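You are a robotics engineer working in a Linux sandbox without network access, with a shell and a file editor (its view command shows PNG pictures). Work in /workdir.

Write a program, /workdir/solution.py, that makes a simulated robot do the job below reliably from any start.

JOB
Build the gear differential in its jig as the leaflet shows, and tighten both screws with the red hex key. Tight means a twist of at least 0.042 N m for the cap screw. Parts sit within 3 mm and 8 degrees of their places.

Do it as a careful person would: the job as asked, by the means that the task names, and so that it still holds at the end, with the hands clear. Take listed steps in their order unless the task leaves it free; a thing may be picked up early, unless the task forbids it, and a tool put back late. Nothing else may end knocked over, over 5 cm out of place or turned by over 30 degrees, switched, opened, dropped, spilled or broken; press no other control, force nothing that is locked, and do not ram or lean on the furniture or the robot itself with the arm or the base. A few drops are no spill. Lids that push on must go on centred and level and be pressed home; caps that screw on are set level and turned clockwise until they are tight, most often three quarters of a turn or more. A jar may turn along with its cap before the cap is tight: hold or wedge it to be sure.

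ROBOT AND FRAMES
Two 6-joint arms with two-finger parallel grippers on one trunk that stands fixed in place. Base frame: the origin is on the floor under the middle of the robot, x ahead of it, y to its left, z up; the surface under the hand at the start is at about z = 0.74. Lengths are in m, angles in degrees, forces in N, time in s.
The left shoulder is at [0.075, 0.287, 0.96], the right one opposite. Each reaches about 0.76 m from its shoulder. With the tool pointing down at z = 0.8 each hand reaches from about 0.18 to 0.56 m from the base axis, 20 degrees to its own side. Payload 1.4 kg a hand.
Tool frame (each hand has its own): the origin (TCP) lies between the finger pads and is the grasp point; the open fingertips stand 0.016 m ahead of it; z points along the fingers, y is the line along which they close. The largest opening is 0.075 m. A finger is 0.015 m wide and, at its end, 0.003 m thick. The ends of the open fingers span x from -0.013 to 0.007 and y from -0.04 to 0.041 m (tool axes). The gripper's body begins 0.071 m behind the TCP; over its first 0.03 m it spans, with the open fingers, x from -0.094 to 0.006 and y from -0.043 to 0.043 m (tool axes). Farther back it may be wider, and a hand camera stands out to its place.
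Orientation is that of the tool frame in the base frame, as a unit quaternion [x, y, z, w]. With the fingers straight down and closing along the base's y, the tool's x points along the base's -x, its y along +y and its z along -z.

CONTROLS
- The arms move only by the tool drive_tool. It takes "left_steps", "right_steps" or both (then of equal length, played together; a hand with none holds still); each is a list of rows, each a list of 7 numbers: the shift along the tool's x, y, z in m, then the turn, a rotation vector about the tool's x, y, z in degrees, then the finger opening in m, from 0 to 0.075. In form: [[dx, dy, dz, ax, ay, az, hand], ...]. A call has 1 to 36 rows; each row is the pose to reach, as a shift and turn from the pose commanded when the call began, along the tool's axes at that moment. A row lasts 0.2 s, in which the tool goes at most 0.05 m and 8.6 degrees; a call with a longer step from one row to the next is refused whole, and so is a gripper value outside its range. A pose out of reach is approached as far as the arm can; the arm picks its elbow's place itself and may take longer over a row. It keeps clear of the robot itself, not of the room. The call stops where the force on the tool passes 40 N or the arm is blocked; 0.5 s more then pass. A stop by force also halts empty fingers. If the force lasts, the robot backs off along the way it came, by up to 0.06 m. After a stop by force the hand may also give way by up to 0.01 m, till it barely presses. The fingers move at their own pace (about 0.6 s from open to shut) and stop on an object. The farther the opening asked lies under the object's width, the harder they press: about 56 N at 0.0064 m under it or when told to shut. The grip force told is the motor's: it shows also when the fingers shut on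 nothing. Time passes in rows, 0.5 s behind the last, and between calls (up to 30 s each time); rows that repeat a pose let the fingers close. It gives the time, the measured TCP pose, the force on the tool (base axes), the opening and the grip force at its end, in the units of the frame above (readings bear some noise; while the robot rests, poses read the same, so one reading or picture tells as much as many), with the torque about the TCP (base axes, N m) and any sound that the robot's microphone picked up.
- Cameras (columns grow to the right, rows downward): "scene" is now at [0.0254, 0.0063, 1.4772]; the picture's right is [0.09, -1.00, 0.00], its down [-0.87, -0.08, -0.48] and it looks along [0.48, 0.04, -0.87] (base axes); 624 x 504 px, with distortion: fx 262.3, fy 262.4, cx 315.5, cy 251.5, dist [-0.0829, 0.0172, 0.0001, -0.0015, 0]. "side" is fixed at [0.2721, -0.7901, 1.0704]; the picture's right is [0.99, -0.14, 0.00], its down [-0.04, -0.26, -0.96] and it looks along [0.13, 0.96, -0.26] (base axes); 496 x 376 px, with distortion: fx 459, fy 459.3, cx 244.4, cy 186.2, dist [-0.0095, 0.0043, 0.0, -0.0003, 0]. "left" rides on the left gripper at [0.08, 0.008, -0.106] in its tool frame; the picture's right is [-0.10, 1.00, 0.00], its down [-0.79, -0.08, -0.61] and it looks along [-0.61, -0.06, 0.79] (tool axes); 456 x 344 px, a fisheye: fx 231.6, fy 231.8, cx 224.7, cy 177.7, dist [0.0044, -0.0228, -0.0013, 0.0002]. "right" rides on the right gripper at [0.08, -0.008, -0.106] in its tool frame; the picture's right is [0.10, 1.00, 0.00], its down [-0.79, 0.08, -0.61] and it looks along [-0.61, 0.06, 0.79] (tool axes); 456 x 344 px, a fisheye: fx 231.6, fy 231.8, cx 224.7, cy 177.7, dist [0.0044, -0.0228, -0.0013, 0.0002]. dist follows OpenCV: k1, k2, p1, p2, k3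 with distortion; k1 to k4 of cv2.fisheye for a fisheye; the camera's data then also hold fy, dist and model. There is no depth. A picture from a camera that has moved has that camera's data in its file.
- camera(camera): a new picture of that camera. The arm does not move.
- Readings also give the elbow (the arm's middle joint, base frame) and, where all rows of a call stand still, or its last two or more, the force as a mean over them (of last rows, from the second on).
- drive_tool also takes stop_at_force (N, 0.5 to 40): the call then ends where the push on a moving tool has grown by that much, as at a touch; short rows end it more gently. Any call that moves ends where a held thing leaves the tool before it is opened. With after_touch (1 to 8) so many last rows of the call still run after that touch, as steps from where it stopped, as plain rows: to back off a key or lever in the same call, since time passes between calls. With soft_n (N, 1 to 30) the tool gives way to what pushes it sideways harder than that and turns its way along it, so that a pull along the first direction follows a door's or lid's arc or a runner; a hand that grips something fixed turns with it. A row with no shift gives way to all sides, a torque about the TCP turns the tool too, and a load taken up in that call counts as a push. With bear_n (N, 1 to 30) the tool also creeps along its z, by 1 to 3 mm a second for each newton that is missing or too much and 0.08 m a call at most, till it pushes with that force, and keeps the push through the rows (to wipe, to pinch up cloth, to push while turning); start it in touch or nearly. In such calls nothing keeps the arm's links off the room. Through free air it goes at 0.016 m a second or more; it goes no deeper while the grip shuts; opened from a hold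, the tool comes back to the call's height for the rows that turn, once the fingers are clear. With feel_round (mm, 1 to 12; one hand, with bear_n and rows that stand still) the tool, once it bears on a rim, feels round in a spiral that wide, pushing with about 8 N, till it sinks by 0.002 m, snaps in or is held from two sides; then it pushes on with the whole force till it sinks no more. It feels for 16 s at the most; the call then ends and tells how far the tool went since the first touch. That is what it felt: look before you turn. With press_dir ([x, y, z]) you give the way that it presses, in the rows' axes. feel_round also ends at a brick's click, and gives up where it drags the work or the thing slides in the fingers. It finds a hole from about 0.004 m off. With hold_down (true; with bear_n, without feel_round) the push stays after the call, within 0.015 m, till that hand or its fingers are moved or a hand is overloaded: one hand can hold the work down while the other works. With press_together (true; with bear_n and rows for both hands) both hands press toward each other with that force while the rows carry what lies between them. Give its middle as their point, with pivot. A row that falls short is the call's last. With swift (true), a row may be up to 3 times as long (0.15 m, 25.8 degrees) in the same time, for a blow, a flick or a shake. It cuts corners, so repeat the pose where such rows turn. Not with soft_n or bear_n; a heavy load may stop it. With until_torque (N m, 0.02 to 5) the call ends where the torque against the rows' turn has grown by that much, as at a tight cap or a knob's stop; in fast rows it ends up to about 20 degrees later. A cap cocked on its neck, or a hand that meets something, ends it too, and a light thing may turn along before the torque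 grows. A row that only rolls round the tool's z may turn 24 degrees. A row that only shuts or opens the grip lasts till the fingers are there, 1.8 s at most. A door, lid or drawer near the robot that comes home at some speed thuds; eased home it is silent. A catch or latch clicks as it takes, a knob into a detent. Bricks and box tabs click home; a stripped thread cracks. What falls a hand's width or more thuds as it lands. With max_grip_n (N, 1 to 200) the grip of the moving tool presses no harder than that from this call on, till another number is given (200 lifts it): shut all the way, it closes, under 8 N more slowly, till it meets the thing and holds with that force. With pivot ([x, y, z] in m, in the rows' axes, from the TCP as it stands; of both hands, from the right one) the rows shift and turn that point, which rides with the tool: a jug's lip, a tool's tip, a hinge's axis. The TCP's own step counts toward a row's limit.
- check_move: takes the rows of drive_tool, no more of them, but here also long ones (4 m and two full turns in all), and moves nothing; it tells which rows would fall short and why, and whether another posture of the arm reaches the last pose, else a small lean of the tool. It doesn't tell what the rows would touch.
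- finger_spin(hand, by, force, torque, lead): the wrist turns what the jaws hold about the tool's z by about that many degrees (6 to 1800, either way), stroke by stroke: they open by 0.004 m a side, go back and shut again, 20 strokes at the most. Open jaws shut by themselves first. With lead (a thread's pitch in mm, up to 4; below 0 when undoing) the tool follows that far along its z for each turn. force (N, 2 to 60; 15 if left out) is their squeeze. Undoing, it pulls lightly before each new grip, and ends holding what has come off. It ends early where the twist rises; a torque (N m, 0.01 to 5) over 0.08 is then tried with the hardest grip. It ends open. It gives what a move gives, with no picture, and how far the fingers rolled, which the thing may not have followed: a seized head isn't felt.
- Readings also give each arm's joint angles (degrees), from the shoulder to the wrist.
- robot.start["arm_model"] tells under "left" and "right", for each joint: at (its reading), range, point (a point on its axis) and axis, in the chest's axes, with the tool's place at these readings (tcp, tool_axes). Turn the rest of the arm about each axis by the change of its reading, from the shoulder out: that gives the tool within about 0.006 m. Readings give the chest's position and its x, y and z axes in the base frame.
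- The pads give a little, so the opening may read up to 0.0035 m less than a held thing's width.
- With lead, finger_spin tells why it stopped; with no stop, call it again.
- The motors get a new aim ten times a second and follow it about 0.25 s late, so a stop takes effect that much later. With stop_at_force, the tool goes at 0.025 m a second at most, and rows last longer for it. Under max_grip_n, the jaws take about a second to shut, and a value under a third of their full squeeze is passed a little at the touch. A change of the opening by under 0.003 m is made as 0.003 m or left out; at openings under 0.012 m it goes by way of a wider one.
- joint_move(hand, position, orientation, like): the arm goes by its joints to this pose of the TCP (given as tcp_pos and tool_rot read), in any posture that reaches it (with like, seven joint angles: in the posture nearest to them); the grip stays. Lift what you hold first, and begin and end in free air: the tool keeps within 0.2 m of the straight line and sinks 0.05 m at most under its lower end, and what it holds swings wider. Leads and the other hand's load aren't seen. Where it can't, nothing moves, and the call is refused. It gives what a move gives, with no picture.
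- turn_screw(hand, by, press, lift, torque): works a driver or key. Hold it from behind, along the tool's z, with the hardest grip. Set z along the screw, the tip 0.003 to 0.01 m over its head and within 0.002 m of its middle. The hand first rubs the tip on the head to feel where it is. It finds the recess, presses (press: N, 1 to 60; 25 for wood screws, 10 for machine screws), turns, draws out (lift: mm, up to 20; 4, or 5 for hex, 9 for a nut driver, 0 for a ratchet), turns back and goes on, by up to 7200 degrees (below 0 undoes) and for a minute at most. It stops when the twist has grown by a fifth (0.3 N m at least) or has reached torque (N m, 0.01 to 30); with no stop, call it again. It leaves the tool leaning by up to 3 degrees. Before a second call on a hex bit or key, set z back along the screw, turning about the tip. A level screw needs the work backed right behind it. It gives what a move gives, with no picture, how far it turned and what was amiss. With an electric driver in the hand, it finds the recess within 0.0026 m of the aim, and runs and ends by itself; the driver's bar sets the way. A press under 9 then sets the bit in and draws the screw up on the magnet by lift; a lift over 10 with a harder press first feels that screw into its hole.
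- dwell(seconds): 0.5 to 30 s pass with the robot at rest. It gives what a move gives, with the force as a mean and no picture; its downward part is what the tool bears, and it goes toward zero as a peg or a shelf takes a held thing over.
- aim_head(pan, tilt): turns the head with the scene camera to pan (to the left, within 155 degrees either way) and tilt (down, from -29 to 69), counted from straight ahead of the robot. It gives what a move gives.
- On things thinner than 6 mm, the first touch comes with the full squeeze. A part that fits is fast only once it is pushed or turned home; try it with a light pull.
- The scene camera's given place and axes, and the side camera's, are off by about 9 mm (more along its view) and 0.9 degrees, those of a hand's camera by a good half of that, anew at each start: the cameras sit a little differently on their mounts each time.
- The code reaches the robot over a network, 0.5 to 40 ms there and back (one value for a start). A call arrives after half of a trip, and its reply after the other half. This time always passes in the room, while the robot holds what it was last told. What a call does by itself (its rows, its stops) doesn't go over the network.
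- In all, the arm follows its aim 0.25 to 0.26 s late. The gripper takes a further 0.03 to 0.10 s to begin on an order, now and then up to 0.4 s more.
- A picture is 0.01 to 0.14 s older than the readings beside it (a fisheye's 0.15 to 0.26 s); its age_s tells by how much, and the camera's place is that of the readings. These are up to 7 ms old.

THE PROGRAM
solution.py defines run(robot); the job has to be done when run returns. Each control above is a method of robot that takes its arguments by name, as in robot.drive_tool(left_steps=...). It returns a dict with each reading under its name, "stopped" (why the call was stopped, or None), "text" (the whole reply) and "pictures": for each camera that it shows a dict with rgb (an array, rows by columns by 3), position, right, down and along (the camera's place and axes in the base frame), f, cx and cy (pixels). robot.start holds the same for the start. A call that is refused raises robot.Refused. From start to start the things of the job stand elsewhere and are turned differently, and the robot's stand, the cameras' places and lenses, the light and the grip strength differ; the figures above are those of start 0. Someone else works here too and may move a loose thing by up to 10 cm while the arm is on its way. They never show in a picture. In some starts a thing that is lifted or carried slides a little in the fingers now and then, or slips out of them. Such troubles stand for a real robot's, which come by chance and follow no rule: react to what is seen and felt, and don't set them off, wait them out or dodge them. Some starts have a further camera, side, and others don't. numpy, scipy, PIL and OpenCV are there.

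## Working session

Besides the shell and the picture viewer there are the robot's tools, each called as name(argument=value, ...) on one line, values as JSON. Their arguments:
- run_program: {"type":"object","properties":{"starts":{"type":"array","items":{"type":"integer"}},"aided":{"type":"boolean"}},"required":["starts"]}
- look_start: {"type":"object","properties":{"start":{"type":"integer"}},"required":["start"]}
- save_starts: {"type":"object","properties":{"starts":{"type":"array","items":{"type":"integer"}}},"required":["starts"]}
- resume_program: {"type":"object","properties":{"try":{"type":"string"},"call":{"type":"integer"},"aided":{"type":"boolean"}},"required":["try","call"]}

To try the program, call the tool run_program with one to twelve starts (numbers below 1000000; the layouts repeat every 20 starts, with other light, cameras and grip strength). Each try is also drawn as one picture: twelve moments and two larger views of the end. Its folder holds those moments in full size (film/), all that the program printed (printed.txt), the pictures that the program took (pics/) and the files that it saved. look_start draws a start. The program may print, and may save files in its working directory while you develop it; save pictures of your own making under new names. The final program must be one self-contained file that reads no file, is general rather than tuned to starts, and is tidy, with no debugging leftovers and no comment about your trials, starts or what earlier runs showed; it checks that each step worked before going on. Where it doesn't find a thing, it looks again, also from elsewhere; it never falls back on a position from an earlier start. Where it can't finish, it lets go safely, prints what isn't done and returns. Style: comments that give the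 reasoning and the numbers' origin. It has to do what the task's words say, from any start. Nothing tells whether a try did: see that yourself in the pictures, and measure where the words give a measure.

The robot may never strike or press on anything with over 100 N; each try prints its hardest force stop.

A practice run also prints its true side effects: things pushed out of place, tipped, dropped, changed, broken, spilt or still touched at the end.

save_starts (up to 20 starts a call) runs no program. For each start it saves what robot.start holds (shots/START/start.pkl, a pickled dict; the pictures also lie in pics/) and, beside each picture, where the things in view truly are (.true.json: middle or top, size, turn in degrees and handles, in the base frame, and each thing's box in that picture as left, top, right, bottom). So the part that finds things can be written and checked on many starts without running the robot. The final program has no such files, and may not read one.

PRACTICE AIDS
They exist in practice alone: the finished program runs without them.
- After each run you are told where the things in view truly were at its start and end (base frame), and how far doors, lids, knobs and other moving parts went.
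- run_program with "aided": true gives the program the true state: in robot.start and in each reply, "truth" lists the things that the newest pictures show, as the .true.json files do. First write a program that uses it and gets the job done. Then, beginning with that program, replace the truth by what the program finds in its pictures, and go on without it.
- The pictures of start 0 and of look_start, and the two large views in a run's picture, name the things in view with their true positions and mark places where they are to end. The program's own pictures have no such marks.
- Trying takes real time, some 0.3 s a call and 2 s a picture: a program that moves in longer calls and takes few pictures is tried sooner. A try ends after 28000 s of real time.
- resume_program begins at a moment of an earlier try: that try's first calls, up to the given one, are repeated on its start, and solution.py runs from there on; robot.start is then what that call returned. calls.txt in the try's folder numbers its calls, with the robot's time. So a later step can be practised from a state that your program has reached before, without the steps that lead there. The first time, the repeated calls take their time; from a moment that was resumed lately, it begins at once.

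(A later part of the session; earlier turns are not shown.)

```bash
cd /workdir; cat src/j_handle.py
```

```text
# ---------------------------------------------------------------------------- taking parts

class Hold:
    """A way to hold a part: the point between the pads (mm along its axis), the width there, and how far the
    fingertips reach past that point; the squeeze, and the closing directions that work (degrees).

    Let go on the table within `sway` degrees of upright the part rights itself (below 0: it can't stand); it lies
    at a tilt of `lying`. A part that the closing jaws turn square is `span` wide before.
    """

    def __init__(self, height, width, past, sway=0, lying=90, force=200, turns=range(0, 360, 15), flip=False, span=0):
        self.point, self.width, self.past, self.span = height * MM * Z, width * MM, past * MM, max(span, width) * MM
        self.sway, self.lying, self.force, self.turns = sway, lying, force, turns
        self.upright = rx(math.pi) if flip else np.eye(3)
        self.eased = max(self.width + 0.006, 0.014)  # the opening that lets go; under 12 mm the jaws swing wider

    def grip(self, turn, lean, depth=1.0, side=0.0):
        """The tool in the part's frame; `depth` scales the reach past the point, `side` (mm) moves it off the middle."""
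        R = self.upright @ pointing([0, 0, 0], turn, lean)[:3, :3]
        return frame(self.point, R) @ frame([side * MM, 0, depth * self.past - 0.016])

    def tilt(self, R):
        """By how many degrees a part turned by R is off upright."""
        return math.acos(np.clip(R[2, :3] @ self.upright[:, 2], -1, 1)) / RAD

    def has(self, opening):
        """Whether the jaws' reading fits this part; the pads give by up to 2 mm."""
        return -0.003 < opening - self.width < 0.0015


HOLDS = {"case": Hold(31, 54, 8, 8), "lower sun": Hold(32, 28, 4.5, 0, 72),
         "cross": Hold(4.7, 27.8, 2.2, 25, turns=range(0, 360, 90)), "upper sun": Hold(9, 8, 8, 15, 108, flip=True),
         "gasket": Hold(0.75, 54.2, 2.5, 25, force=6), "ring": Hold(16.5, 19.4, 5, 20),
         "first screw": Hold(16, 6.6, 3, 0, 84), "second screw": Hold(16, 6.6, 3, 0, 84),
         "key": Hold(86, 13.2, 20, -9, turns=(0, 180)), "bearing": Hold(4.5, 31.8, 3.5, 25), "cup": Hold(12, 16, 6, 15)}
TWISTED_KEY = Hold(86, 13.2, 20, -9, turns=(-15, 15, 165, 195), span=29)  # it turns freely in its holder
FALLEN_KEY = Hold(86, 54.5, 5, -9, turns=(90, 270))  # lying flat, only the ends of its handle are free
SHANK = Hold(6, 3.4, 4, -9, 45, flip=True)  # a screw that stands on its head is let go aslant, so that it topples
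HANDLE = Shape([box("red", 77, 95.4, 57.3, 16)], 6)  # the key's handle with a margin round it

# Where the full hold has no room, shallower ones and ones by a fingertip's corner may do: depth, side and cost.
VARIANTS = ((1, 0, 0), (0.6, 0, 0.8), (0.6, -3, 1.1), (0.6, 3, 1.1), (0.3, 0, 1.7), (0.3, -3.5, 2), (0.3, 3.5, 2))
SHAKY = 24 * RAD  # with its elbow bent by less, the arm does not come to rest after a small step
LEANS = [*range(-130, -50, 10), *range(-50, 51, 5), *range(60, 131, 10)]

# `grip` is the tool in the part's frame, `opening` the jaws' on the way there, `place` where the part is to go.
Plan = collections.namedtuple("Plan", "cost hand hold grip opening place")


def hold_for(thing):
    if thing.name == "key" and thing.T[2, 2] < 0.7:
        return FALLEN_KEY
    return SHANK if thing.name in SCREWS and thing.T[2, 2] < -0.7 else HOLDS[thing.name]


def backed(T, by):
    """The tool's pose T drawn back half upward and half along itself, square to the closing line."""
    way = Z - T[:3, 2]
    return lifted(T, by * unit(way - (way @ T[:3, 1]) * T[:3, 1]))


def likelier(view, old, new, scene):
    """Whether a picture's colours side with a thing's new pose wherever the old one would look different."""
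    px = view.project(np.concatenate([apply(t.T, t.shape.skin) for t in (old, new)]))
    px = np.stack(np.meshgrid(*np.linspace(px.min(0), px.max(0), 70).T), -1).reshape(-1, 2)
    px, rest = px[view.usable(px)], [t for t in scene if t.name != old.name]
    a, b = (trace([t] + rest, view.T[:3, 3], view.rays(px))[1] for t in (old, new))
    differ = norm(a - b, axis=1) > 60
    if differ.sum() < 40:
        return False
    seen = view.sample(px[differ])
    likelier.last = differ.sum(), (norm(seen - b[differ], axis=1) < norm(seen - a[differ], axis=1)).mean()  #dev
    return (norm(seen - b[differ], axis=1) < norm(seen - a[differ], axis=1)).mean() > 0.55


def sliding(thing, tool, point):
    """The covariance of a thing's pose if it may have slid between the pads and turned about its `point` there."""
    axes = np.kron(np.eye(2), tool[:3, :3])
    axes[:3, 3:] = np.cross(tool[:3, :3].T, thing.centre() - apply(thing.T, point)).T
    return axes @ spread([1.5, 0.2, 2], [0.4, 4, 0.4]) @ axes.T


def slid(view, thing, tool, scene):
    """The pose and its covariance if a picture shows that a thing has slid between the pads, else None."""
    axes, before = np.kron(np.eye(2), tool[:3, :3]), agreement([Edges(view, thing, scene)])
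    for size in (1, 2.5) if before < 0.3 else (1,):
        trial = thing.at(thing.T)
        slip = axes @ spread([1.5 * size, 0.3, 2 * size], [1, 5 * size, 1]) @ axes.T + spread([0, 0, 2 * size], 0)
        after, cov = fit_thing(trial, [view], scene, slip)
        likelier.last = None  #dev
        sure = after > max(0.35, before + 0.15) and likelier(view, thing, trial, scene)
        if after > before + 0.1 or before < 0.3: print("   watch %.2f %.2f" % (before, after), (gap(trial.T, thing.T) * SC).round(1), likelier.last, "SLIP" * bool(sure))  #dev
        if sure:
            return trial.T, cov
    return None


def crept(view, earlier, key, hand):
    """The key's pose and its covariance if it has slid between the pads since an earlier picture, else None.

    Little but the plain handle shows, so the two pictures' redness is matched there, not its edges.
    """
    px = np.stack(np.indices(view.free.shape)[::-1], -1)[::2, ::2].reshape(-1, 2).astype(float)
    px, tool, pivot = px[view.usable(px)], hand.tool(), apply(key.T, hand.hold.point)
    rays = view.rays(px)
    depth, _, which = trace([Thing("handle", HANDLE, key.T), hand.body()[0]], view.T[:3, 3], rays)
    px, pts = px[which == 0], (view.T[:3, 3] + depth[:, None] * rays)[which == 0]
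    if len(px) < 30:
        return None
    ways = np.broadcast_arrays(tool[:3, 0], tool[:3, 2], np.cross(tool[:3, 1], pts - pivot))
    flow = np.stack([view.project(pts + 1e-5 * way) - px for way in ways], -1) / 1e-5

    def redness(picture, at):
        red, green, _ = picture.sample(at[None], 1.2)[0].T
        return ((red - green) / (red + green + 20)).clip(0.1, 0.45)

    d, before, info = np.zeros(3), redness(earlier, px), np.diag(np.array([2 * MM, 2 * MM, 4 * RAD]) ** -2)
    for _ in range(12):
        at = px + flow @ d
        slope = np.stack([redness(view, at + step) - redness(view, at - step) for step in 0.5 * np.eye(2)], -1)
        J, r = np.einsum("ni,nij->nj", slope, flow), before - redness(view, at)
        w = 1 / (1 + (r / 0.04) ** 2) / 0.03 ** 2
        d += np.linalg.solve(J.T @ (J * w[:, None]) + info, J.T @ (w * r) - info @ d)
    if np.mean((flow @ d) ** 2) > 0.6 ** 2: print("   crept %.2f" % np.mean((flow @ d) ** 2) ** 0.5, (d * [1e3, 1e3, 57.3]).round(1), len(px))  #dev
    # Changing light shifts the match by up to 0.8 pixels.
    if np.mean((flow @ d) ** 2) < 1.3 ** 2:
        return None
    T = frame(pivot + tool[:3, :3] @ [d[0], 0, d[1]], rot(d[2] * tool[:3, 1])) @ frame(-pivot) @ key.T
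    return T, sliding(key, tool, hand.hold.point) * 0.4 ** 2


class Handler(Stock):
    """Plans grips, picks parts up with them, and puts them down."""

    def __init__(self, robot):
        super().__init__(robot)
        self.homes, self.tried = {}, []

    def strain(self, hand, T, *more):
        """How awkward a working pose is for the arm, from 0; infinite if it or one of `more` is out of reach."""
        q = hand.joints_for(T, 5 * RAD)
        others = [hand.joints_for(pose, 4 * RAD) for pose in more] if q is not None else [None]
        if any(other is None for other in others):
            return math.inf
        spare = np.minimum(q - hand.chain.lo, hand.chain.hi - q)
        spare[0], spare[2] = spare[0] + 10 * RAD, min(joints[2] for joints in [q] + others) - hand.chain.crank - 18 * RAD
        shaky = (max(0, SHAKY + 6 * RAD - q[2] + hand.chain.crank) / (4 * RAD)) ** 2
        return np.maximum(0, 1 - spare / (25 * RAD)) ** 2 @ [1, 1, 1.3, 1, 1, 1] + 0.1 * abs(q[5]) + 0.3 * abs(q[4]) + shaky

    def crowding(self, hand, T, fingers, name):
        """How close a working pose comes to other things than the named one, from 0 to 2.3; infinite if it touches."""
        q = hand.joints_for(T, 2 * RAD)
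        room = -1 if q is None else self.room(hand, q, fingers, None, (name, "left", "right"), far=0.009)
        return 1.5 * (math.exp(-room / 0.0025) + math.exp(-room / 0.0007)) if room > 0.0003 else math.inf

    def plan(self, thing, hold, uses):
        """The cheapest Plan for taking a thing with a hold, or None.

        `uses(hand, grip)` lists what the job can do with a grip, each as its cost and the thing's pose at its place.
        Reach is quickly checked and room slowly, so room is checked in the order of the other costs.
        """
        options, best, least = [], None, 2.0
        for hand, lean, turn in itertools.product(self.hands, LEANS, hold.turns):
            grip = hold.grip(turn, lean)
            T = thing.T @ grip
            if T[2, 2] < -0.4 and abs(T[2, 1]) < 0.62:
                cost = self.strain(hand, T, backed(T, 0.05), lifted(T, 0.04)) + abs(lean) / 25 + 2 * (1 + T[2, 2])
                # A way that was tried before has failed, so one at least 25 degrees from it is preferred.
                cost += sum(1.5 for who, R in self.tried if who is hand and (R * T[:3, :3]).sum() > 2.8)
                options += [(cost + more + variant[2], hand, (turn, lean, *variant[:2]), place)
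                            for more, place in (uses(hand, grip) if cost < math.inf else ()) for variant in VARIANTS]
        openings = {min(0.075, max(0.014, hold.span + gap)): cost for gap, cost in ((0.016, 0), (0.009, 0.3))}
        swept = {opening: finger_shape(hold.width, opening) for opening in [*openings, hold.eased]}
        loose, takes, leaves = finger_shape(hold.span + 0.003), {}, {}

        def taking(hand, T):
            fingers, palm, _ = hand.body(T, loose)
            if apart(fingers, thing, 0.002) > 0.0001 and apart(palm, thing, 0.005) > 0.004:
                for opening, cost in openings.items():
                    cost += self.crowding(hand, T, swept[opening], thing.name)
                    if cost < math.inf and self.crowding(hand, backed(T, 0.016), swept[opening], thing.name) < math.inf:
                        yield cost, opening

        for cost, hand, way, place in sorted(options, key=lambda option: option[0]):
            if best and cost + 0.6 * least > best.cost:
                break
            grip = hold.grip(*way)
            if (hand, way) not in takes:
                takes[hand, way] = min(taking(hand, thing.T @ grip), default=(math.inf, None))
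            tight, opening = takes[hand, way]
            if opening:
                key = hand, *(place @ grip).round(4).ravel()
                if key not in leaves:
                    leaves[key] = self.crowding(hand, place @ grip, swept[hold.eased], thing.name)
                tight += leaves[key]
                least = min(least, tight)
                if cost + tight < (best.cost if best else math.inf):
                    best = Plan(cost + tight, hand, hold, grip, opening, place)
        return best

    def placing(self, places, rise):
        """The `uses` for `plan` when a thing is to come down from `rise` above to any of some poses."""
        rated = {}

        def uses(hand, grip):
            for place in places:
                T = place @ grip
                key = hand, *T.round(4).ravel()
                if key not in rated:
                    rated[key] = self.strain(hand, T, lifted(T, rise))
                if rated[key] < math.inf:
                    yield rated[key], place
        return uses

    def free_spots(self, name):
        """Three bare places on the table, as far from other things as may be, that both hands reach well."""
        xy = np.stack(np.meshgrid(np.arange(0.25, 0.52, 0.02), np.arange(-0.16, 0.17, 0.02)), -1).reshape(-1, 2)
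        xy = xy[within(self.table, xy, 0.05)]
        pts = np.c_[xy, np.full(len(xy), TABLE + 0.005)]
        clear = np.min([norm(xy[:, None] - apply(t.T, t.shape.skin[::3])[:, :2], axis=2).min(1)
                        for t in [*self.things.values(), *self.walls] if t.name != name], 0)
        clear[np.min([self.things[mark].distance(pts) for mark in MARKS], 0) < 0] = 0
        cost = 6 * np.exp(-clear / 0.035) + [sum(min(1.5, self.strain(
            hand, pointing(p + 0.04 * Z, bearing(hand.chain.base, p)))) for hand in self.hands) for p in pts]
        spots = []
        for _ in range(3):
            spots.append(pts[cost.argmin()])
            cost += 9 * (norm(pts - spots[-1], axis=1) < 0.09)
        return spots

    def resting(self, thing, hold, most=4):
        """The `uses` for `plan` when a thing is to be put on a free spot: upright if that can be done, else lying."""
        spots, rated = self.free_spots(thing.name), {}

        def rest(spot, roll, pitch, grip):
            T = pointing(spot, roll, pitch) @ inv(grip)
            return lifted(T, np.r_[(spot - thing.at(T).centre())[:2], TABLE - lowest(thing.at(T))])

        def ways(hand, grip):
            for pitch in range(-60, 61, 5):
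                tilt = hold.tilt(pointing(Z, 0, pitch) @ inv(grip))
                cost = tilt / 25 + 3 * (hold.sway == 0) if tilt < hold.sway + 2.6 else 5 if abs(tilt - hold.lying) < 8 else None
                for i, roll in itertools.product(range(len(spots)), range(0, 360, 20)) if cost is not None else ():
                    T = rest(spots[i], roll, pitch, grip) @ grip
                    yield cost + 0.7 * i + 2 * (1 + T[2, 2]) + self.strain(hand, T, lifted(T, 0.04), backed(T, 0.04)), i, roll, pitch, tilt > 35

        def uses(hand, grip):
            key = hand, *(grip[2, :3]).round(3)
            if key not in rated:
                # The best ways, upright and lying, of each 40 degrees of turn, as the room may rule some out.
                found = sorted(way for way in ways(hand, grip) if way[0] < math.inf)
                rated[key] = [way for lying in (False, True) for way in sorted(
                    {(way[1], way[2] // 40): way for way in found[::-1] if way[4] == lying}.values())[:most]]
            return [(cost, rest(spots[i], roll, pitch, grip)) for cost, i, roll, pitch, _ in rated[key]]
        return uses

    def confirm(self, hand, thing):
        score = self.look(hand, thing).scores[thing.name]
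        if score is not None and score < 0.13:
            raise Trouble(f"the {thing.name} is no longer where it was")

    def take(self, thing, plan):
        """Picks a thing up and lifts it clear of whatever it stood in."""
        _, hand, hold, grip, opening, _ = plan
        dev_plan(thing, plan)  #dev
        allow, near = np.r_[0.7 * MM, 0.7 * MM, 1.0 * MM, [1.5 * RAD] * 3], min(hold.past, 0.01) + 0.014
        self.park(self.other(hand))
        hand.jaws, hand.hold = opening, hold
        self.tried.append((hand, (thing.T @ grip)[:3, :3]))
        self.travel(hand, backed(thing.T @ grip, 0.045))
        self.confirm(hand, thing)
        hand.slide(backed(thing.T @ grip, near))
        self.confirm(hand, thing)
        hand.settle(backed(thing.T @ grip, near), thing.centre(), allow * [2, 2, 4, 1, 1, 1], 3)
        hand.slide(backed(thing.T @ grip, 0.002), 0.008)
        for _ in range(2):
            self.look(hand, thing)
            hand.settle(thing.T @ grip, apply(thing.T, hold.point), allow)
        if thing.name in SCREWS and abs(thing.T[2, 2]) < 0.7:
            # Fingertips a millimetre too high would squeeze a lying screw out downward, so they go down to the table.
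            hand.touch_down(thing.centre(), lowest(hand.body()[0]) - lowest(thing), 1)
        hand.grip(0, hold.force)
        print("gripped", hand.opening, (gap(hand.tool(), thing.T @ grip) * SC).round(1))  #dev
        self.homes[thing.name], self.sightings[thing.name] = thing.T.copy(), []
        for board in MARKS[1:]:
            self.world.loosen(self.things[board], spread([0.2, 0.2, 0], [0, 0, 0.1]))
        if not hold.has(hand.opening):
            hand.grip(opening)
            self.world.loosen(thing, spread(1.5, 3))
            raise Trouble(f"the grip on the {thing.name} failed")

        # The pads centre the part and square it; a round one keeps its turn about its own axis.
        held = inv(hand.tool()) @ thing.T
        point, axis, square = apply(held, hold.point), held[:3, 2], len(hold.turns) <= 4
        turn = np.cross(held[:3, :3] @ (grip[:3, 1].round() if square else grip[:3, 1]), Y)
        turn -= (turn @ axis) * axis * (not square)
        thing.T = hand.tool() @ frame(point * [1, 0, 1], rot(turn)) @ frame(-point) @ held
        axes = np.kron(np.eye(2), hand.tool()[:3, :3])
        self.world.put(thing, axes @ spread([0.4, 0.5, 0.4], [1.5, 1, 1.5]) @ axes.T, hand)
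        hand.seen = self.look(hand, *[thing] * (thing.name != "key"))
        hand.withdraw(lifted(hand.tool(), 0.048 if thing.name == "key" else 0.035))
        self.watch(hand, True)
        print("in hand", hand.opening, (gap(inv(hand.tool()) @ thing.T @ grip, np.eye(4)) * SC).round(1))  #dev

    def watch(self, hand, measure=False, view=None):
        """Checks in a picture, by default a new one, that the held part has not slid in the fingers.

        The hand's camera always sees the part from the same side, so its errors would add up from picture to
        picture; the part is measured anew only where it has plainly moved, or if that is asked for. Of the key
        it sees only the handle, which tells too little of the tip.
        """
        thing = self.world.held(hand)
        if not hand.hold.has(hand.opening):
            raise Trouble(f"the {thing.name} has slipped out")
        view = view or self.look(hand)
        view.T, key = hand.tool() @ hand.eye(), thing.name == "key"
        moved = crept(view, hand.seen, thing, hand) if key else slid(view, thing, hand.tool(), self.world.scene(hand))
        if moved:
            thing.T, hand.unsure = moved[0], True
            self.world.put(thing, moved[1] + spread(0.2, 0.5), hand)
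        elif measure and not key:
            self.world.measure(hand, view, thing, PRESENT)
        view.cache, hand.seen = {}, view

    def observe(self, hand, point, doubt=1):
        """Has the other hand look at the held part near `point`; the holding hand's camera can't tell its distance."""
        thing, other = self.world.held(hand), self.other(hand)
        self.watch(hand)
        if thing.name == "key":
            cov = sliding(thing, hand.tool(), hand.hold.point)
        else:
            ray, cov = unit(thing.centre() - (hand.tool() @ hand.eye())[:3, 3]), spread(0.4, [1, 1, 0.5])
            cov[:3, :3] += np.outer(ray, ray) * (2 * MM) ** 2
        before = self.world.grips[thing.name][1]  #dev
        # Hands get closest side by side, so the part is viewed near the picture's edge.
        for course, slope in ((0, 20), (25, 35), (-25, 35)):
            self.world.loosen(thing, cov * doubt ** 2)
            views = self.behold(other, point, course, slope, 0.26, thing, across=-math.copysign(0.9, other.chain.base[1]))
            if views and (views[0].scores[thing.name] or 0) > 0.35:
                break
        self.watch(hand, True)
        print("   observed", (gap(thing.T, hand.tool() @ before) * SC).round(1), "at point", ((apply(thing.T @ inv(hand.tool() @ before), point) - point) * 1e3).round(1))  #dev
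        self.park(other)
        hand.unsure = False

    def let_go(self, hand, T, cov, rise=0.04):
        """Opens the fingers, takes the part to be at T from now on, and draws the hand up."""
        thing = self.world.held(hand)
        for _ in range(3):
            hand.grip(hand.hold.eased)
            if hand.opening > hand.hold.eased - 0.0012:
                break
            # Fingertips that can't open are inside a bore and would lift what is round them, so they rise a little first.
            print("   blocked", hand.opening)  #dev
            hand.grip(max(0, hand.hold.width - 0.004))
            hand.withdraw(lifted(hand.tool(), 0.003))
        thing.T, hand.unsure = T.copy(), False
        self.world.put(thing, cov)
        self.last_seen[thing.name] = thing.centre()
        hand.withdraw(backed(hand.tool(), rise))

    def set_down(self, hand, T):
        """Stands the held thing down at T, on the table or a board."""
        thing = self.world.held(hand)

        def goal(up):
            return lifted(T @ inv(self.world.grips[thing.name][1]), up)

        self.travel(hand, goal(0.035))
        self.watch(hand)
        hand.slide(goal(0.005), 0.01)
        self.watch(hand)
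        hand.settle(goal(0.003), T[:3, 3], np.r_[3 * MM, 3 * MM, 1.5 * MM, [1.5 * RAD] * 3], 4)
        hand.touch_down(thing.centre(), lowest(thing) - lowest(thing.at(T)) + 0.001, 1)
        print("   set down", (gap(thing.T, T) * SC).round(1))  #dev
        self.let_go(hand, thing.T, spread(2, 5))

    def put_aside(self, hand, prospect=lambda thing: 0):
        """Puts the held thing on a free spot, or failing that where it was taken from.

        `prospect` tells the cost of going on from a place where the thing would be lying.
        """
        thing, grip = self.world.held(hand), inv(self.load(hand)[1])
        fingers, best = finger_shape(hand.hold.width, hand.hold.eased), (40, self.homes[thing.name])
        for cost, T in self.resting(thing, hand.hold, 14)(hand, grip):
            cost += self.crowding(hand, T @ grip, fingers, thing.name)
            if hand.hold.tilt(T) > 55:
                cost += max(3, prospect(thing.at(T)) if cost + 3 < best[0] else 0)
            print("   rest", round(cost, 1), (T[:3, 3] * 1e3).round(), T[:3, 2].round(1))  #dev
            best = min(best, (cost, T), key=lambda rest: rest[0])
        self.set_down(hand, best[1])
```

```bash
cd /workdir; cat src/k_fit.py src/m_job.py
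```

```text
# ---------------------------------------------------------------------------- putting parts in

class Fit:
    """How a part sits on its base and gets there, in mm.

    `at` is its frame in the base's, `folds` the number of turns about its axis that are as good. It begins to
    engage at each of the `heights` over its seat, and is let go at `drop`, where the fingers would meet the case.
    `twist` (degrees) is how far it is wiggled if it does not go in, `push` (N) how hard it is pressed home.
    """

    def __init__(self, base, at, folds, heights, drop=0, twist=0, push=0):
        self.base, self.at, self.folds, self.twist, self.push = base, at, folds, twist * RAD, push
        self.heights, self.drop = np.array(heights) * MM, drop * MM


ROUND = 24  # folds that stand for any turn
FITS = {"case": Fit("jig", spot(0, 0, 28.5, 90), 2, [14.3], twist=5),
        "lower sun": Fit("case", spot(0, 0, -10.3), ROUND, [29.8], 25.3),
        "cross": Fit("case", spot(0, 0, 31.5, 45), 4, [8.8], 5.8, 5),
        "upper sun": Fit("case", spot(0, 0, 73.3) @ frame(R=rx(math.pi)), ROUND, [3], 1.5),
        "gasket": Fit("case", spot(0, 0, 38.3), 4, [5.7], 3),
        "ring": Fit("case", spot(0, 0, 39.8), 4, [33.5, 4.2], twist=4),
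        "first screw": Fit("ring", spot(PITCH / MM, 0, -2.3), ROUND, [9.5]),
        "second screw": Fit("ring", spot(PITCH / MM, 0, -2.3, 180), ROUND, [9.5]),
        "bearing": Fit("ring", spot(0, 0, 9.9), ROUND, [11.1], push=20),
        "cup": Fit("ring", spot(0, 0, 21.2), ROUND, [12.3], twist=35, push=15)}
GAP = 2.5 * MM  # a part is lined up this far over where it engages; heights are known to about a millimetre
# Where a part is offered, against the aim, while it does not go in: holes take it from about 0.5 mm off.
OFFERS = [np.zeros(3)] * 2 + [rz((a + 40 * r) * RAD) @ X * r * MM for r in (0.7, 1.4) for a in (0, 180, 60, 240, 120, 300)]


class Fitter(Handler):
    """Puts the parts in, and checks each."""

    def __init__(self, robot):
        super().__init__(robot)
        self.fits, self.done = copy.deepcopy(FITS), []

    def seat(self, name, fold=0):
        """A part's place on its base as that is known now. The base stands level."""
        fit, base = self.fits[name], self.things[self.fits[name].base]
        T = frame(base.centre(), rz(heading(base.T))) @ frame(-base.shape.mid)
        return T @ fit.at @ frame(R=rz(2 * math.pi * fold / fit.folds))

    def headroom(self, name):
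        """The height over its seat at which a part passes 15 mm over all that is built there."""
        seat = self.seat(name)
        top = max([TABLE] + [apply(t.T, t.shape.skin)[:, 2].max() for t in self.things.values()
                             if t.name in self.done and norm((t.centre() - seat[:3, 3])[:2]) < 0.06])
        return 0.015 + max(self.fits[name].heights[0] + GAP, top - lowest(self.things[name].at(seat)))

    def unsettle(self, turn=0.8):
        """Allows for the case's play in the jig, a millimetre and two or three degrees, after it was touched."""
        for name in self.firm[len(MARKS):]:
            self.world.loosen(self.things[name], spread([0.5, 0.5, 0.05], [0.05, 0.05, turn]))

    def hover(self, hand, goal, foot, allow, height):
        """Brings the tool to `height` over the pose `goal`, on the arc along which touch_down will take it there.

        `foot` is the point of the held thing that has to be exact.
        """
        point = apply(goal @ self.load(hand)[1], foot)
        way = hand.downward(point)
        hand.settle(lifted(goal, way * height / way[2]), point + way * height / way[2], allow)

    def enter(self, hand, name, fold, height, floor):
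        """Gets the held part started where it engages, at `height` over its seat, and takes it down to `floor`."""
        thing, fit = self.things[name], self.fits[name]
        foot = Z * (thing.shape.lo if thing.T[2, 2] > 0 else thing.shape.hi)
        allow = np.r_[0.3 * MM, 0.3 * MM, MM, RAD, RAD, (0.7 if 1 < fit.folds < ROUND else 3) * RAD]

        def goal(up):
            return lifted(self.seat(name, fold) @ inv(self.load(hand)[1]), offer + up * Z)

        def over():
            return thing.T[2, 3] - self.seat(name)[2, 3]

        for count, offer in enumerate(OFFERS):
            hand.slide(goal(height + GAP + 0.002), 0.008, count == 0)
            hand.unsure |= count in (1, 8)
            for _ in range(2):
                self.watch(hand)
                if hand.unsure:
                    self.observe(hand, apply(thing.T, foot))
                    if name != "key" and hand.follow([goal(height + GAP)])[0, 2] - hand.chain.crank < SHAKY - 2 * RAD:
                        raise Trouble(f"the {name} sits askew in the fingers, and the arm would have to stretch too far")
                self.hover(hand, goal(height), foot, allow, GAP)
            print("   hover", count, (gap(thing.T, self.seat(name, fold)) * SC).round(1), end="")  #dev
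            hand.touch_down(apply(thing.T, foot), over() - height + 0.0015, 1.5)
            print(" touch", (gap(thing.T, self.seat(name, fold)) * SC).round(1), end="")  #dev
            hand.slide(goal(floor - 0.001), 0.003, False)
            print(" down", (gap(thing.T, self.seat(name, fold)) * SC).round(1), hand.force)  #dev
            for start, end in ((0, 1), (1, 0), (0, -1), (-1, 0)) if fit.twist else ():
                if over() > floor + 0.0018:
                    hand.press_round(goal(floor), apply(thing.T, foot), start * fit.twist, end * fit.twist, 3)
                    print("   twist", (gap(thing.T, self.seat(name, fold)) * SC).round(1), hand.force)  #dev
            self.unsettle()
            if over() < floor + 0.0018:
                return
        hand.withdraw(lifted(hand.tool(), 0.01))
        raise Trouble(f"the {name} does not go in")

    def insert(self, hand, name, fold):
        thing, fit = self.things[name], self.fits[name]
        self.travel(hand, lifted(self.seat(name, fold) @ inv(self.load(hand)[1]), self.headroom(name)))
        self.watch(hand, True)
        hand.unsure |= name == "key"
        for height in fit.heights:
            self.enter(hand, name, fold, height, max(fit.drop, height - 0.006))
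        # Folds are alike, so the part's axes are now counted like its base's; a round part keeps its own.
        seat = self.seat(name)
        seat = turned(seat, seat[:3, 3], (heading(thing.T) - heading(seat)) * (fit.folds in (1, ROUND)))
        if fit.heights[-1] - 0.006 > fit.drop:
            hand.slide(lifted(hand.tool(), (seat - thing.T)[:3, 3] + (fit.drop - 0.001) * Z), 0.004, False)
        print("   home", (gap(thing.T, seat) * SC).round(1), hand.force)  #dev
        if name == "key" and thing.T[2, 3] > seat[2, 3] + fit.drop + 0.006:
            raise Trouble("the key sticks high in its holder")
        if name in SCREWS:
            # A screw's tip tends to stay on the edge of the gasket's hole, 2.3 mm short of the thread.
            hand.stir(thing.T[:3, 3], 3, 3)
            print("   stirred", (gap(thing.T, seat) * SC).round(1), hand.force)  #dev
            hand.touch_down(thing.centre(), 0, 0)
        if fit.push:
            hand.touch_down(thing.centre(), 0, fit.push)
            print("   pushed", (gap(thing.T, seat) * SC).round(1), hand.force)  #dev
            hand.touch_down(thing.centre(), 0, 0)
        self.unsettle()
        self.let_go(hand, seat, spread([0.6, 0.6, 0.3], [0.3, 0.3, 1.5]), max(0.03, self.headroom(name) - fit.drop))

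    def appraise(self, thing, views):
        """Fits a part that has been put in, at its seat and above. Returns the score, the part as fitted and its covariance."""
        # Only a screw's head shows, which tells nothing of its tilt; but a screw that leans has its head off.
        loose = spread(1.5, 0.01) if thing.name in SCREWS else spread([1.5, 1.5, 2], [5, 5, 3])
        scene, best = [t for t in self.things.values() if t is not thing], None
        for up in np.r_[0, 0.004:self.fits[thing.name].heights[0] + GAP:0.005]:
            trial = thing.at(lifted(thing.T, up))
            score, cov = fit_thing(trial, views, scene, loose)
            print("   inspect %.0f: %.2f" % (up * 1e3, score), (gap(trial.T, thing.T) * SC).round(1), "off", ((trial.centre() - apply(self.seat(thing.name), thing.shape.mid)) * 1e3).round(1))  #dev
            # The fingers felt it go home, so another place has to fit clearly better.
            if not best or score > best[0] + 0.12:
                best = score, trial, cov
            if best[0] > 0.5:
                break
        return best

    def sits(self, thing):
        """Whether a part is at its seat, as far as the pictures can tell; one that rests on a dowel leans 6 degrees."""
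        off = thing.centre() - apply(self.seat(thing.name), thing.shape.mid)
        if thing.name == "lower sun":
            return abs(off[2]) < 3.5 * MM  # little of it shows, but it gets that deep only with its shaft in the bore
        return (abs(off[2]) < 2.4 * MM and norm(off[:2]) < (2.2 if thing.name in SCREWS else 3.5) * MM
                and HOLDS[thing.name].tilt(thing.T) < (4.5 if thing.name in ("gasket", "ring") else 8))

    def inspect(self, hand, name):
        """Looks at a part that has been put in, from more sides if it seems amiss. Raises Trouble if it is."""
        thing, views = self.things[name], []
        for turns in ((-40, 40), (0, 80, -80)):
            views += self.look_round(thing.centre(), turns, 20 if name == "lower sun" else 40, 0.18, thing, hand=hand)
            gone = [view.scores["case"] < 0.12 for view in views if "case" in view.scores]
            if name not in ("case", "key") and len(gone) > 1 and all(gone):
                raise Spoilt("the case has left the jig")
            score, trial, cov = self.appraise(thing, views)
            dev_thing(self, name, "placed")  #dev
            if score > 0.3 and self.sits(trial):
                return
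        if score > 0.3:
            self.world.put(trial, cov + spread(0.5, 1))
            raise Trouble(f"the {name} does not sit right")
        # It can't be made out here; unless it turns up on the table, the fingers' word has to do.
        try:
            self.hunt(name)
        except Trouble:
            self.world.put(thing, spread(0.6, 1))
        else:
            raise Trouble(f"the {name} has fallen off")

    def fetch(self, name):
        """Takes a part so that it can be put in. Returns the hand and the fold of the seat.

        A part that lies awkwardly is first stood up on a free spot, unless it would hardly stay standing;
        if it can't even be stood up from where it lies, it is laid down elsewhere.
        """
        fit = self.fits[name]

        def plans(thing):
            hold = hold_for(thing)
            direct = None if hold is SHANK else self.plan(thing, hold, self.placing(seats, self.headroom(name) - fit.drop))
            awkward = not direct or hold.sway > 0 and hold.tilt(thing.T) > 15 and abs(direct.grip[2, 2]) < math.cos(27 * RAD)
            detour = self.plan(thing, hold, self.resting(thing, hold)) if awkward and hold is not HOLDS["key"] else None
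            return direct, None if direct and detour and hold.tilt(detour.place) > 45 else detour

        def prospect(thing):
            direct, detour = plans(thing)
            return detour.cost + 2 if detour else direct.cost if direct else 20

        for rounds_left in (3, 2, 1, 0):
            thing = self.study(name)
            if name in SCREWS:
                # One that was picked up lying is held from the side, where a finger would meet the ring first.
                fit.drop = 2.5 * MM * (thing.T[2, 2] < 0.7)
            seats = [lifted(self.seat(name, fold), fit.drop) for fold in range(fit.folds)]
            direct, detour = plans(thing)
            if detour and rounds_left:
                self.take(thing, detour)
                self.tried.pop()
                self.put_aside(detour.hand, prospect)
            elif direct:
                self.take(thing, direct)
                return direct.hand, [seat is direct.place for seat in seats].index(True)
            else:
                break
        raise Trouble(f"no grip on the {name}")

    def put_in(self, name):
        hand, fold = self.fetch(name)
        self.insert(hand, name, fold)
        self.inspect(hand, name)
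        if name in ("case", "ring"):
            self.firm.append(name)


# ---------------------------------------------------------------------------- the whole job

ATTEMPTS = 6  # at each step


class Builder(Tightener):
    """Takes the leaflet's steps in their order, and each again after a mishap."""

    def steps(self):
        names = list(FITS)
        return ([(name, self.put_in, name) for name in names[:8]] + [(name + " tight", self.tighten, name) for name in SCREWS]
                + [("key back", self.return_key)] + [(name, self.put_in, name) for name in names[8:]])

    def recover(self):
        """After a mishap: forgets what is lost, gets the hands clear, and puts down what is held but the key."""
        for hand in self.hands:
            thing = self.world.held(hand)
            if thing and not hand.hold.has(hand.opening):
                self.last_seen[thing.name] = thing.centre()
                self.world.forget(thing.name)
                hand.grip(hand.hold.eased)
            if not hand.exact:
                hand.resync()
            if hand.tool()[2, 3] < 0.93:
                hand.withdraw(lifted(hand.tool(), 0.04) if self.world.held(hand) else backed(hand.tool(), 0.04))
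        self.unsettle()
        for hand in self.hands:
            if self.world.held(hand) and hand is not self.key_hand():
                self.put_aside(hand)

    def attempt(self, step, *arguments):
        self.tried = []
        for count in range(ATTEMPTS):
            try:
                if count:
                    self.recover()
                return step(*arguments)
            except Trouble as trouble:
                if isinstance(trouble, Spoilt) or count == ATTEMPTS - 1:
                    raise
                self.stand += 0.008 * isinstance(trouble, TooNear)
                print(f"{trouble}; trying again")

    def build(self):
        if self.table is None:
            self.attempt(self.take_stock)
            dev_mark(self, "stock")  #dev
        for title, *step in self.steps():
            if title not in self.done:
                self.attempt(*step)
                self.done.append(title)
                dev_mark(self, title)  #dev

    def tidy(self):
        """Leaves nothing in the hands and takes them clear, as far as each of these steps can be done."""
        def stow_key(way):
            if self.key_hand():
                self.recover()
                way()

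        steps = [self.recover, lambda: stow_key(self.return_key), lambda: stow_key(lambda: self.put_aside(self.key_hand()))]
        for step in steps + [lambda: self.park(self.left), lambda: self.park(self.right)]:
            try:
                step()
            except Trouble as trouble:
                print(trouble)


def run(robot):
    builder = Builder(robot)
    try:
        builder.build()
    except Trouble as trouble:
        print(f"Stopped, as {trouble}. Not done:", ", ".join(step[0] for step in builder.steps() if step[0] not in builder.done))
    builder.tidy()
```

```bash
cd /workdir; cat src/i_stock.py src/e_world.py
```

```text
# ---------------------------------------------------------------------------- keeping track of the parts

# Where each hand looks round its board, mirrored for the right one: offset (m), course, slope, distance.
SURVEY = ((0, -0.07, -10, 15, 0.27), (0.09, -0.05, -45, 25, 0.23), (-0.09, -0.05, -80, 15, 0.23),
          (-0.08, 0.09, 20, 5, 0.23), (0.07, 0.09, 50, 25, 0.23))
WIDER = ((0, -0.17, -60, 20, 0.22), (0.13, -0.17, -30, 25, 0.22), (-0.11, -0.14, -110, 15, 0.22), (0.14, 0.04, 0, 25, 0.2),
         (0, 0.16, 70, 20, 0.22), (-0.12, 0.05, 80, 10, 0.2), (0, 0, 40, 20, 0.2))
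PRESENT = 0.2  # share of its edges that a part shows at its place; where it is not, less than 0.11 seem to show


class Stock(Cell):
    """Finds the fixtures and the parts, and finds parts again that have been moved or dropped."""

    def __init__(self, robot):
        super().__init__(robot)
        self.table, self.last_seen, self.sightings = None, {}, {}

    def find_furniture(self):
        for hand in self.hands:
            self.park(hand)
        for pan, tilt in ((0, 60), (0, 52), (15, 66), (-15, 56)):
            self.left.call("aim_head", pan=pan, tilt=tilt)
            self.left.call("dwell", seconds=0.6)
            view = View(self.robot.camera(camera="scene")["pictures"]["scene"])
            view.balance()
            try:
                level(view, furniture(view)[1][1:])
                self.table, (jig, *boards), self.walls = furniture(view)
                break
            except Trouble as trouble:
                print(trouble)
        else:
            raise Trouble("the jig and the boards were not found")
        self.world.put(jig, spread(0.001, 0.001))
        for board in boards:
            self.world.put(board, spread([4, 4, 0.1], [0.02, 0.02, 2]))
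        # The jig sets the frame, so the head camera's error, some 12 mm and a degree, is now the arms'.
        common = np.zeros((len(self.world.P), 6))
        for hand in self.hands:
            start = self.world.slot[hand.name].start + 6
            common[start:start + 6] = np.block([[np.eye(3), np.cross(np.eye(3), hand.chain.base - jig.centre()).T],
                                                [np.zeros((3, 3)), np.eye(3)]])
        self.world.P += common @ spread([12, 12, 0], [0, 0, 1.5]) @ common.T

    def survey(self, stations):
        """Views over the table with both hands."""
        views = []
        for hand, side in ((self.left, 1), (self.right, -1)):
            board = max(MARKS[1:], key=lambda name: side * self.things[name].T[1, 3])
            self.park(self.other(hand))
            for x, y, course, slope, distance in stations:
                point = self.things[board].T[:3, 3] + [x, side * y, 0.008]
                views += self.behold(hand, point, side * course, slope, distance)
        self.park(self.right)
        # The first pictures were taken while the boards' places were still vague.
        for view in views:
            before = view.T
            locate_camera(view, [self.things[name] for name in MARKS], self.walls, spread(2, 0.5))
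            view.own, view.cache = [t.at(view.T @ inv(before) @ t.T) for t in view.own], {}
        return views

    def seek(self, names, views, *area):
        """Enters those of the named parts that the views show. Returns the merit of each that was found."""
        others = self.walls + [t for t in self.things.values() if t.name not in MARKS + tuple(names)]
        finder, merits = Finder(views, [self.things[name] for name in MARKS], others, self.table, *area), {}
        for kind in LOOKS:
            wanted = [name for name in KIND if name in names and KIND[name] == kind]
            found = finder.find(kind, len(wanted), self.things.get(wanted[0])) if wanted else []
            # Of the two suns, the one that is more head up goes in first.
            for name, (merit, thing, cov) in zip(wanted, sorted(found, key=lambda fit: -fit[1].T[2, 2])):
                name = wanted[-1] if kind == "sun" and thing.T[2, 2] < -0.5 and wanted[-1] not in merits and len(found) == 1 else name
                self.world.put(Thing(name, thing.shape, thing.T), cov + spread(0.5, 0.7))
                merits[name], self.last_seen[name], self.sightings[name] = merit, thing.centre(), views
                dev_thing(self, name, "found %.2f" % merit)  #dev
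        for view in views:
            view.cache = {}
        return merits

    def take_stock(self):
        self.find_furniture()
        views = []
        for stations in (SURVEY, WIDER):
            views += self.survey(stations)
            self.seek([name for name in KIND if name not in self.things], views)
            if len(self.things) == len(KIND):
                break

    def nearer(self, point):
        return min(self.hands, key=lambda hand: norm(hand.chain.base - point))

    def look_round(self, point, turns, slope, distance, *wanted, hand=None):
        """Views of a point with the given or the nearer hand, from bearings turned by `turns` from the arm's own."""
        hand = hand or self.nearer(point)
        course = bearing(hand.chain.base, point)
        if any(thing.name in SCREWS for thing in wanted) and point[2] > TABLE + 0.06:
            # On the dark ring a screw's head stands out only when it is seen outward, across the ring's edge.
            course, slope = bearing(self.things["ring"].centre(), point), 55
            hand = min(self.hands, key=lambda h: abs(wrap(bearing(h.chain.base, point) - course, 360)))
        self.park(self.other(hand))
        return sum((self.behold(hand, point, course + turn, slope, distance, *wanted) for turn in turns), [])

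    def hunt(self, name):
        """Looks for a part that is not at its place: nearby first, then all over the table."""
        self.world.forget(name)
        if name in self.last_seen:
            point = np.r_[self.last_seen[name][:2], TABLE + 0.01]
            views = self.look_round(point, (70, 25, -25, -70), 12, 0.25)
            if self.seek([name], views, point, 0.16).get(name, 0) > 0.6:
                return
            self.world.forget(name)
        views = []
        for stations in (SURVEY, WIDER):
            views += self.survey(stations)
            if self.seek([name], views):
                return
        raise Trouble(f"the {name} was not found")

    def study(self, name):
        """Finds a loose part's exact pose in close views."""
        for _ in range(3):
            if name not in self.things:
                self.hunt(name)
            thing = self.things[name]
            point = thing.centre()
            views = self.look_round(point, (-55, 55, 0), 25, 0.18, thing)
            if name == "cup" and thing.T[2, 2] < 0.7:
                # A slot that lies level shows only from the side.
                hand = self.nearer(point)
                turn = wrap(bearing(np.zeros(3), thing.T[:3, 2]) + 90 - bearing(hand.chain.base, point), 180)
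                views += self.look_round(point, (turn - 20, turn + 20), 55, 0.17, thing)
            score = max([view.scores.get(name) or 0 for view in views], default=0)
            if score > PRESENT:
                older = [view for view in self.sightings.get(name, ()) if view.usable(view.project(point))]
                views += sorted(older, key=lambda view: norm(view.T[:3, 3] - point))[:2]
            # The search by silhouette knows only parts that lie low, not those on the assembly.
            if lowest(thing) < TABLE + 0.024 and self.seek([name], views, point, 0.018) or score > 2 * PRESENT:
                return self.things[name]
            self.world.forget(name)
        raise Trouble(f"the {name} can't be made out")


# ---------------------------------------------------------------------------- where things truly are

class Arm:
    """One arm's readings, and the corrections that turn them into true places.

    The corrections are joint offsets (0-5), the shoulder's place (6-11), the camera's seat (12-17), sag under
    the arm's weight (18-21) and a slack (22-27) for the rest, which holds near the present pose only.
    """

    SLACK = np.r_[[0.8 * MM] * 3, [0.15 * RAD] * 3]
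    DOUBT = np.r_[[2.5 * RAD] * 6, [10 * MM] * 3, [0.3 * RAD] * 3, 4 * MM, 3 * MM, 6 * MM, [0.35 * RAD] * 3,
                  [0.8 * RAD] * 4, SLACK]

    def __init__(self, start, name):
        self.name, self.chain, self.fix = name, Chain(start, name), np.zeros(len(self.DOUBT))
        self.fix[18:22] = np.array([0.4, 0, 0.4, 1.0]) * RAD  # the usual sag of a level link
        self.opening = self.fingers = None
        self.read(start)
        self.seat = inv(self.chain.fk(self.q)) @ View(start["pictures"][name]).told

    def read(self, reply):
        told = frame(reply[self.name + "_tcp_pos"], Rotation.from_quat(reply[self.name + "_tool_rot"]).as_matrix())
        joints = self.chain.joints(reply[self.name + "_joint angles"])
        # The joint readings are rounded to 0.1 degree, 0.7 mm at the tool; the tool's place is read more finely.
        J, weight = self.chain.jacobian(joints), np.diag([1e4] * 3 + [5e2] * 3)
        self.q = joints + np.linalg.lstsq(np.r_[weight @ J, 2e3 * np.eye(6)],
                                          np.r_[weight @ gap(told, self.chain.fk(joints)), np.zeros(6)], rcond=None)[0]
        self.force = np.array(reply[self.name + "_ft_force"])
        self.torque = np.array(reply[self.name + "_wrist_torque"])  #dev
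        opening = reply[self.name + "_opening"]
        if self.opening is None or abs(opening - self.opening) > 0.15 * MM:
            self.opening, self.fingers = opening, finger_shape(opening)

    def bend(self, q, fix):
        fore, pitch = math.sin(q[1] + q[2] - self.chain.crank), q[1] + q[2] + q[3]
        return fix[:6] + [0, fix[18] * math.sin(q[1]) + fix[19] * fore, fix[20] * fore,
                          fix[21] * math.sin(pitch), 0.7 * fix[21] * math.sin(q[4]) * math.cos(pitch), 0]

    def stand(self, fix):
        return nudge(frame(self.chain.base), fix[6:12]) @ frame(-self.chain.base)

    def tool(self, q=None, fix=None):
        q, fix = self.q if q is None else q, self.fix if fix is None else fix
        return nudge(self.stand(fix) @ self.chain.fk(q + self.bend(q, fix)), fix[22:])

    def eye(self, fix=None):
        """The camera in the tool's frame."""
        return self.seat @ nudge(np.eye(4), (self.fix if fix is None else fix)[12:18])

    def joints_for(self, T, margin=3 * RAD):
        """The readings at which the tool is truly at T; None if they are not well within the arm's range."""
        q = self.chain.ik(inv(self.stand(self.fix)) @ nudge(T, -self.fix[22:]))
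        if q is None:
            return None
        q = q - self.bend(q - self.bend(q, self.fix), self.fix)
        # Near the stretched elbow small steps of the tool need large ones of the joints.
        fine = (q > self.chain.lo + margin).all() and (q < self.chain.hi - margin).all() and q[2] > self.chain.crank + 4 * margin
        return q if fine else None

    def leverage(self, about, camera=False):
        """How each correction shifts (at the point `about`) and turns what rides on the tool or on the camera."""
        def pose(fix):
            return self.tool(fix=fix) @ self.eye(fix) if camera else self.tool(fix=fix)
        T = pose(self.fix)
        steps = np.array([pose(self.fix + 1e-6 * e) for e in np.eye(len(self.fix))]) @ inv(T) - np.eye(4)
        return np.r_[(steps[:, :3] @ np.r_[about, 1]).T, steps[:, (2, 0, 1), (1, 2, 0)].T] / 1e-6

    def body(self, T=None, fingers=None):
        T = self.tool() if T is None else T
        return [Thing(self.name + " fingers", fingers or self.fingers, T), Thing(self.name + " palm", PALM, T),
                Thing(self.name + " lens", LENS, T @ self.seat)]


class World:
    """The arms' corrections and the things' places, estimated together by a Kalman filter.

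    The jig defines the frame. Every picture measures things against its camera, so what counts for a fit, the
    place of one thing against another, is known far better than the readings alone would tell.
    """

    def __init__(self, arms, names):
        self.arms, self.things, self.grips, self.slot = arms, {}, {}, {}
        n = 0
        for name, size in [(a.name, len(a.fix)) for a in arms] + [(name, 6) for name in names]:
            self.slot[name], n = slice(n, n + size), n + size
        self.P = np.zeros((n, n))
        for arm in arms:
            self.P[self.slot[arm.name], self.slot[arm.name]] = np.diag(arm.DOUBT ** 2)

    def put(self, thing, cov, arm=None):
        """Starts a thing afresh at its present place, in `arm`'s fingers if given; `cov` is in the base's axes."""
        s, turn = self.slot[thing.name], np.kron(np.eye(2), thing.T[:3, :3])
        self.P[s], self.P[:, s] = 0, 0
        self.P[s, s] = turn.T @ cov @ turn
        self.things[thing.name] = thing
        self.grips.pop(thing.name, None)
        if arm:
            self.grips[thing.name] = arm, inv(arm.tool()) @ thing.T

    def loosen(self, thing, cov):
        s, turn = self.slot[thing.name], np.kron(np.eye(2), thing.T[:3, :3])
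        self.P[s, s] += turn.T @ cov @ turn

    def forget(self, name):
        self.things.pop(name, None)
        self.grips.pop(name, None)

    def held(self, arm):
        return next((self.things[name] for name, (a, _) in self.grips.items() if a is arm), None)

    def shake(self, arm, size=1.0):
        """Widens the doubt about an arm's joint offsets and slack, so that a picture can set them right again."""
        s = self.slot[arm.name]
        self.P[s, s] += np.diag(np.r_[[0.8 * RAD] * 6, np.zeros(16), [4 * MM] * 3, [RAD] * 3] ** 2) * size ** 2

    def state(self):
        return self.P.copy(), [arm.fix.copy() for arm in self.arms], [t.T for t in self.things.values()], dict(self.grips)

    def restore(self, state):
        self.P, fixes, places, self.grips = state
        for arm, fix in zip(self.arms, fixes):
            arm.fix = fix
        for thing, T in zip(self.things.values(), places):
            thing.T = T

    def read(self, reply):
        for arm in self.arms:
            before = arm.q
            arm.read(reply)
            way = np.abs(arm.q - before) @ [1, 1, 1, 0.6, 0.6, 0.3]
            # The slack is forgotten over some 25 degrees of joint travel, and play shows at the least movement.
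            keep = math.exp(-way / (25 * RAD) - 0.02 * min(1, way / (0.7 * RAD)))
            s = slice(self.slot[arm.name].stop - 6, self.slot[arm.name].stop)
            arm.fix[22:] *= keep
            self.P[s] *= keep
            self.P[:, s] *= keep
            self.P[s, s] += np.diag(arm.SLACK ** 2) * (1 - keep ** 2)
        self.carry()

    def carry(self):
        for name, (arm, grip) in self.grips.items():
            self.things[name].T = arm.tool() @ grip

    def correct(self, A, S, found, left):
        """Takes in that the quantity A x, of covariance S, was `found`, with the covariance `left`."""
        K = self.P @ A.T @ np.linalg.inv(S)
        self.P -= K @ (S - left) @ K.T
        x = K @ found
        for arm in self.arms:
            arm.fix += x[self.slot[arm.name]]
        for name, thing in self.things.items():
            mid = frame(thing.shape.mid)
            step = mid @ nudge(np.eye(4), x[self.slot[name]]) @ inv(mid)
            thing.T = thing.T @ step
            if name in self.grips:
                self.grips[name] = self.grips[name][0], self.grips[name][1] @ step
        self.carry()

    def leverage(self, thing, about):
        """How the state shifts (at the point `about`) and turns a thing."""
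        A = np.zeros((6, len(self.P)))
        if thing.name in self.slot:
            R = thing.T[:3, :3]
            A[:, self.slot[thing.name]] = np.block([[R, np.cross(R.T, about - thing.centre()).T], [0 * R, R]])
        arm = self.grips[thing.name][0] if thing.name in self.grips else next(
            (a for a in self.arms if thing.name == a.name + " fingers"), None)
        if arm:
            A[:, self.slot[arm.name]] = arm.leverage(about)
        return A

    def scene(self, arm):
        """Everything that `arm`'s camera can see or that can hide something from it."""
        return list(self.things.values()) + [t for a in self.arms for t in a.body()[:1 if a is arm else 3]]

    def orient(self, arm, view, marks):
        """Finds the camera roughly from all marks at once, while its place is too vague for any single one."""
        A = np.zeros((6, len(self.P)))
        A[:, self.slot[arm.name]] = arm.leverage(view.T[:3, 3], True)
        S = A @ self.P @ A.T
        if S[3:, 3:].trace() < (0.8 * RAD) ** 2:
            return True
        if locate_camera(view, marks, self.scene(arm), S)[0] < 0.4:
            return False
        noise = spread(3, 0.6)
        self.correct(A, S + noise, gap(view.T, arm.tool() @ arm.eye()), 0 * S)
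        return True

    def measure(self, arm, view, thing, need):
        """Fits one thing in a picture and takes that in if at least the share `need` of its edges shows.

        Returns that share, or None if too little of the thing can be seen from there to tell.
        """
        view.T, scene, centre = arm.tool() @ arm.eye(), self.scene(arm), thing.centre()
        ray = centre - view.T[:3, 3]
        if unit(ray) @ view.T[:3, 2] < 0.25:
            return None
        edges = Edges(view, thing, scene)
        if edges.clean.sum() < 10:
            return None
        A = self.leverage(thing, centre)
        A[:, self.slot[arm.name]] -= arm.leverage(centre, True)
        # Blur and glare move outlines by some tenths of a pixel: that mostly looks like another distance.
        pixel, size = norm(ray) / view.f[0], 2 * edges.px.std(0).max() + 3
        S = A @ self.P @ A.T + spread(0.12 * pixel / MM, 0.25 / size / RAD)
        S[:3, :3] += np.outer(ray, ray) * (0.3 / size) ** 2
        flow = edges.motion(centre)
        vague = math.sqrt(np.einsum("nij,jk,nik->", flow, S, flow) / len(flow))
        trial = thing.at(thing.T)
        score, left = fit_thing(trial, [view], scene, S, (None, 3, 2, 2) if vague > 2 else (3, 2))
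        mid = frame(thing.shape.mid)
        found = gap(trial.T @ mid, thing.T @ mid)
        self.last = found, vague, found @ np.linalg.solve(S, found)  #dev
        if score >= need:
            self.correct(A, S, found, left)
            view.T = arm.tool() @ arm.eye()
        return score
```

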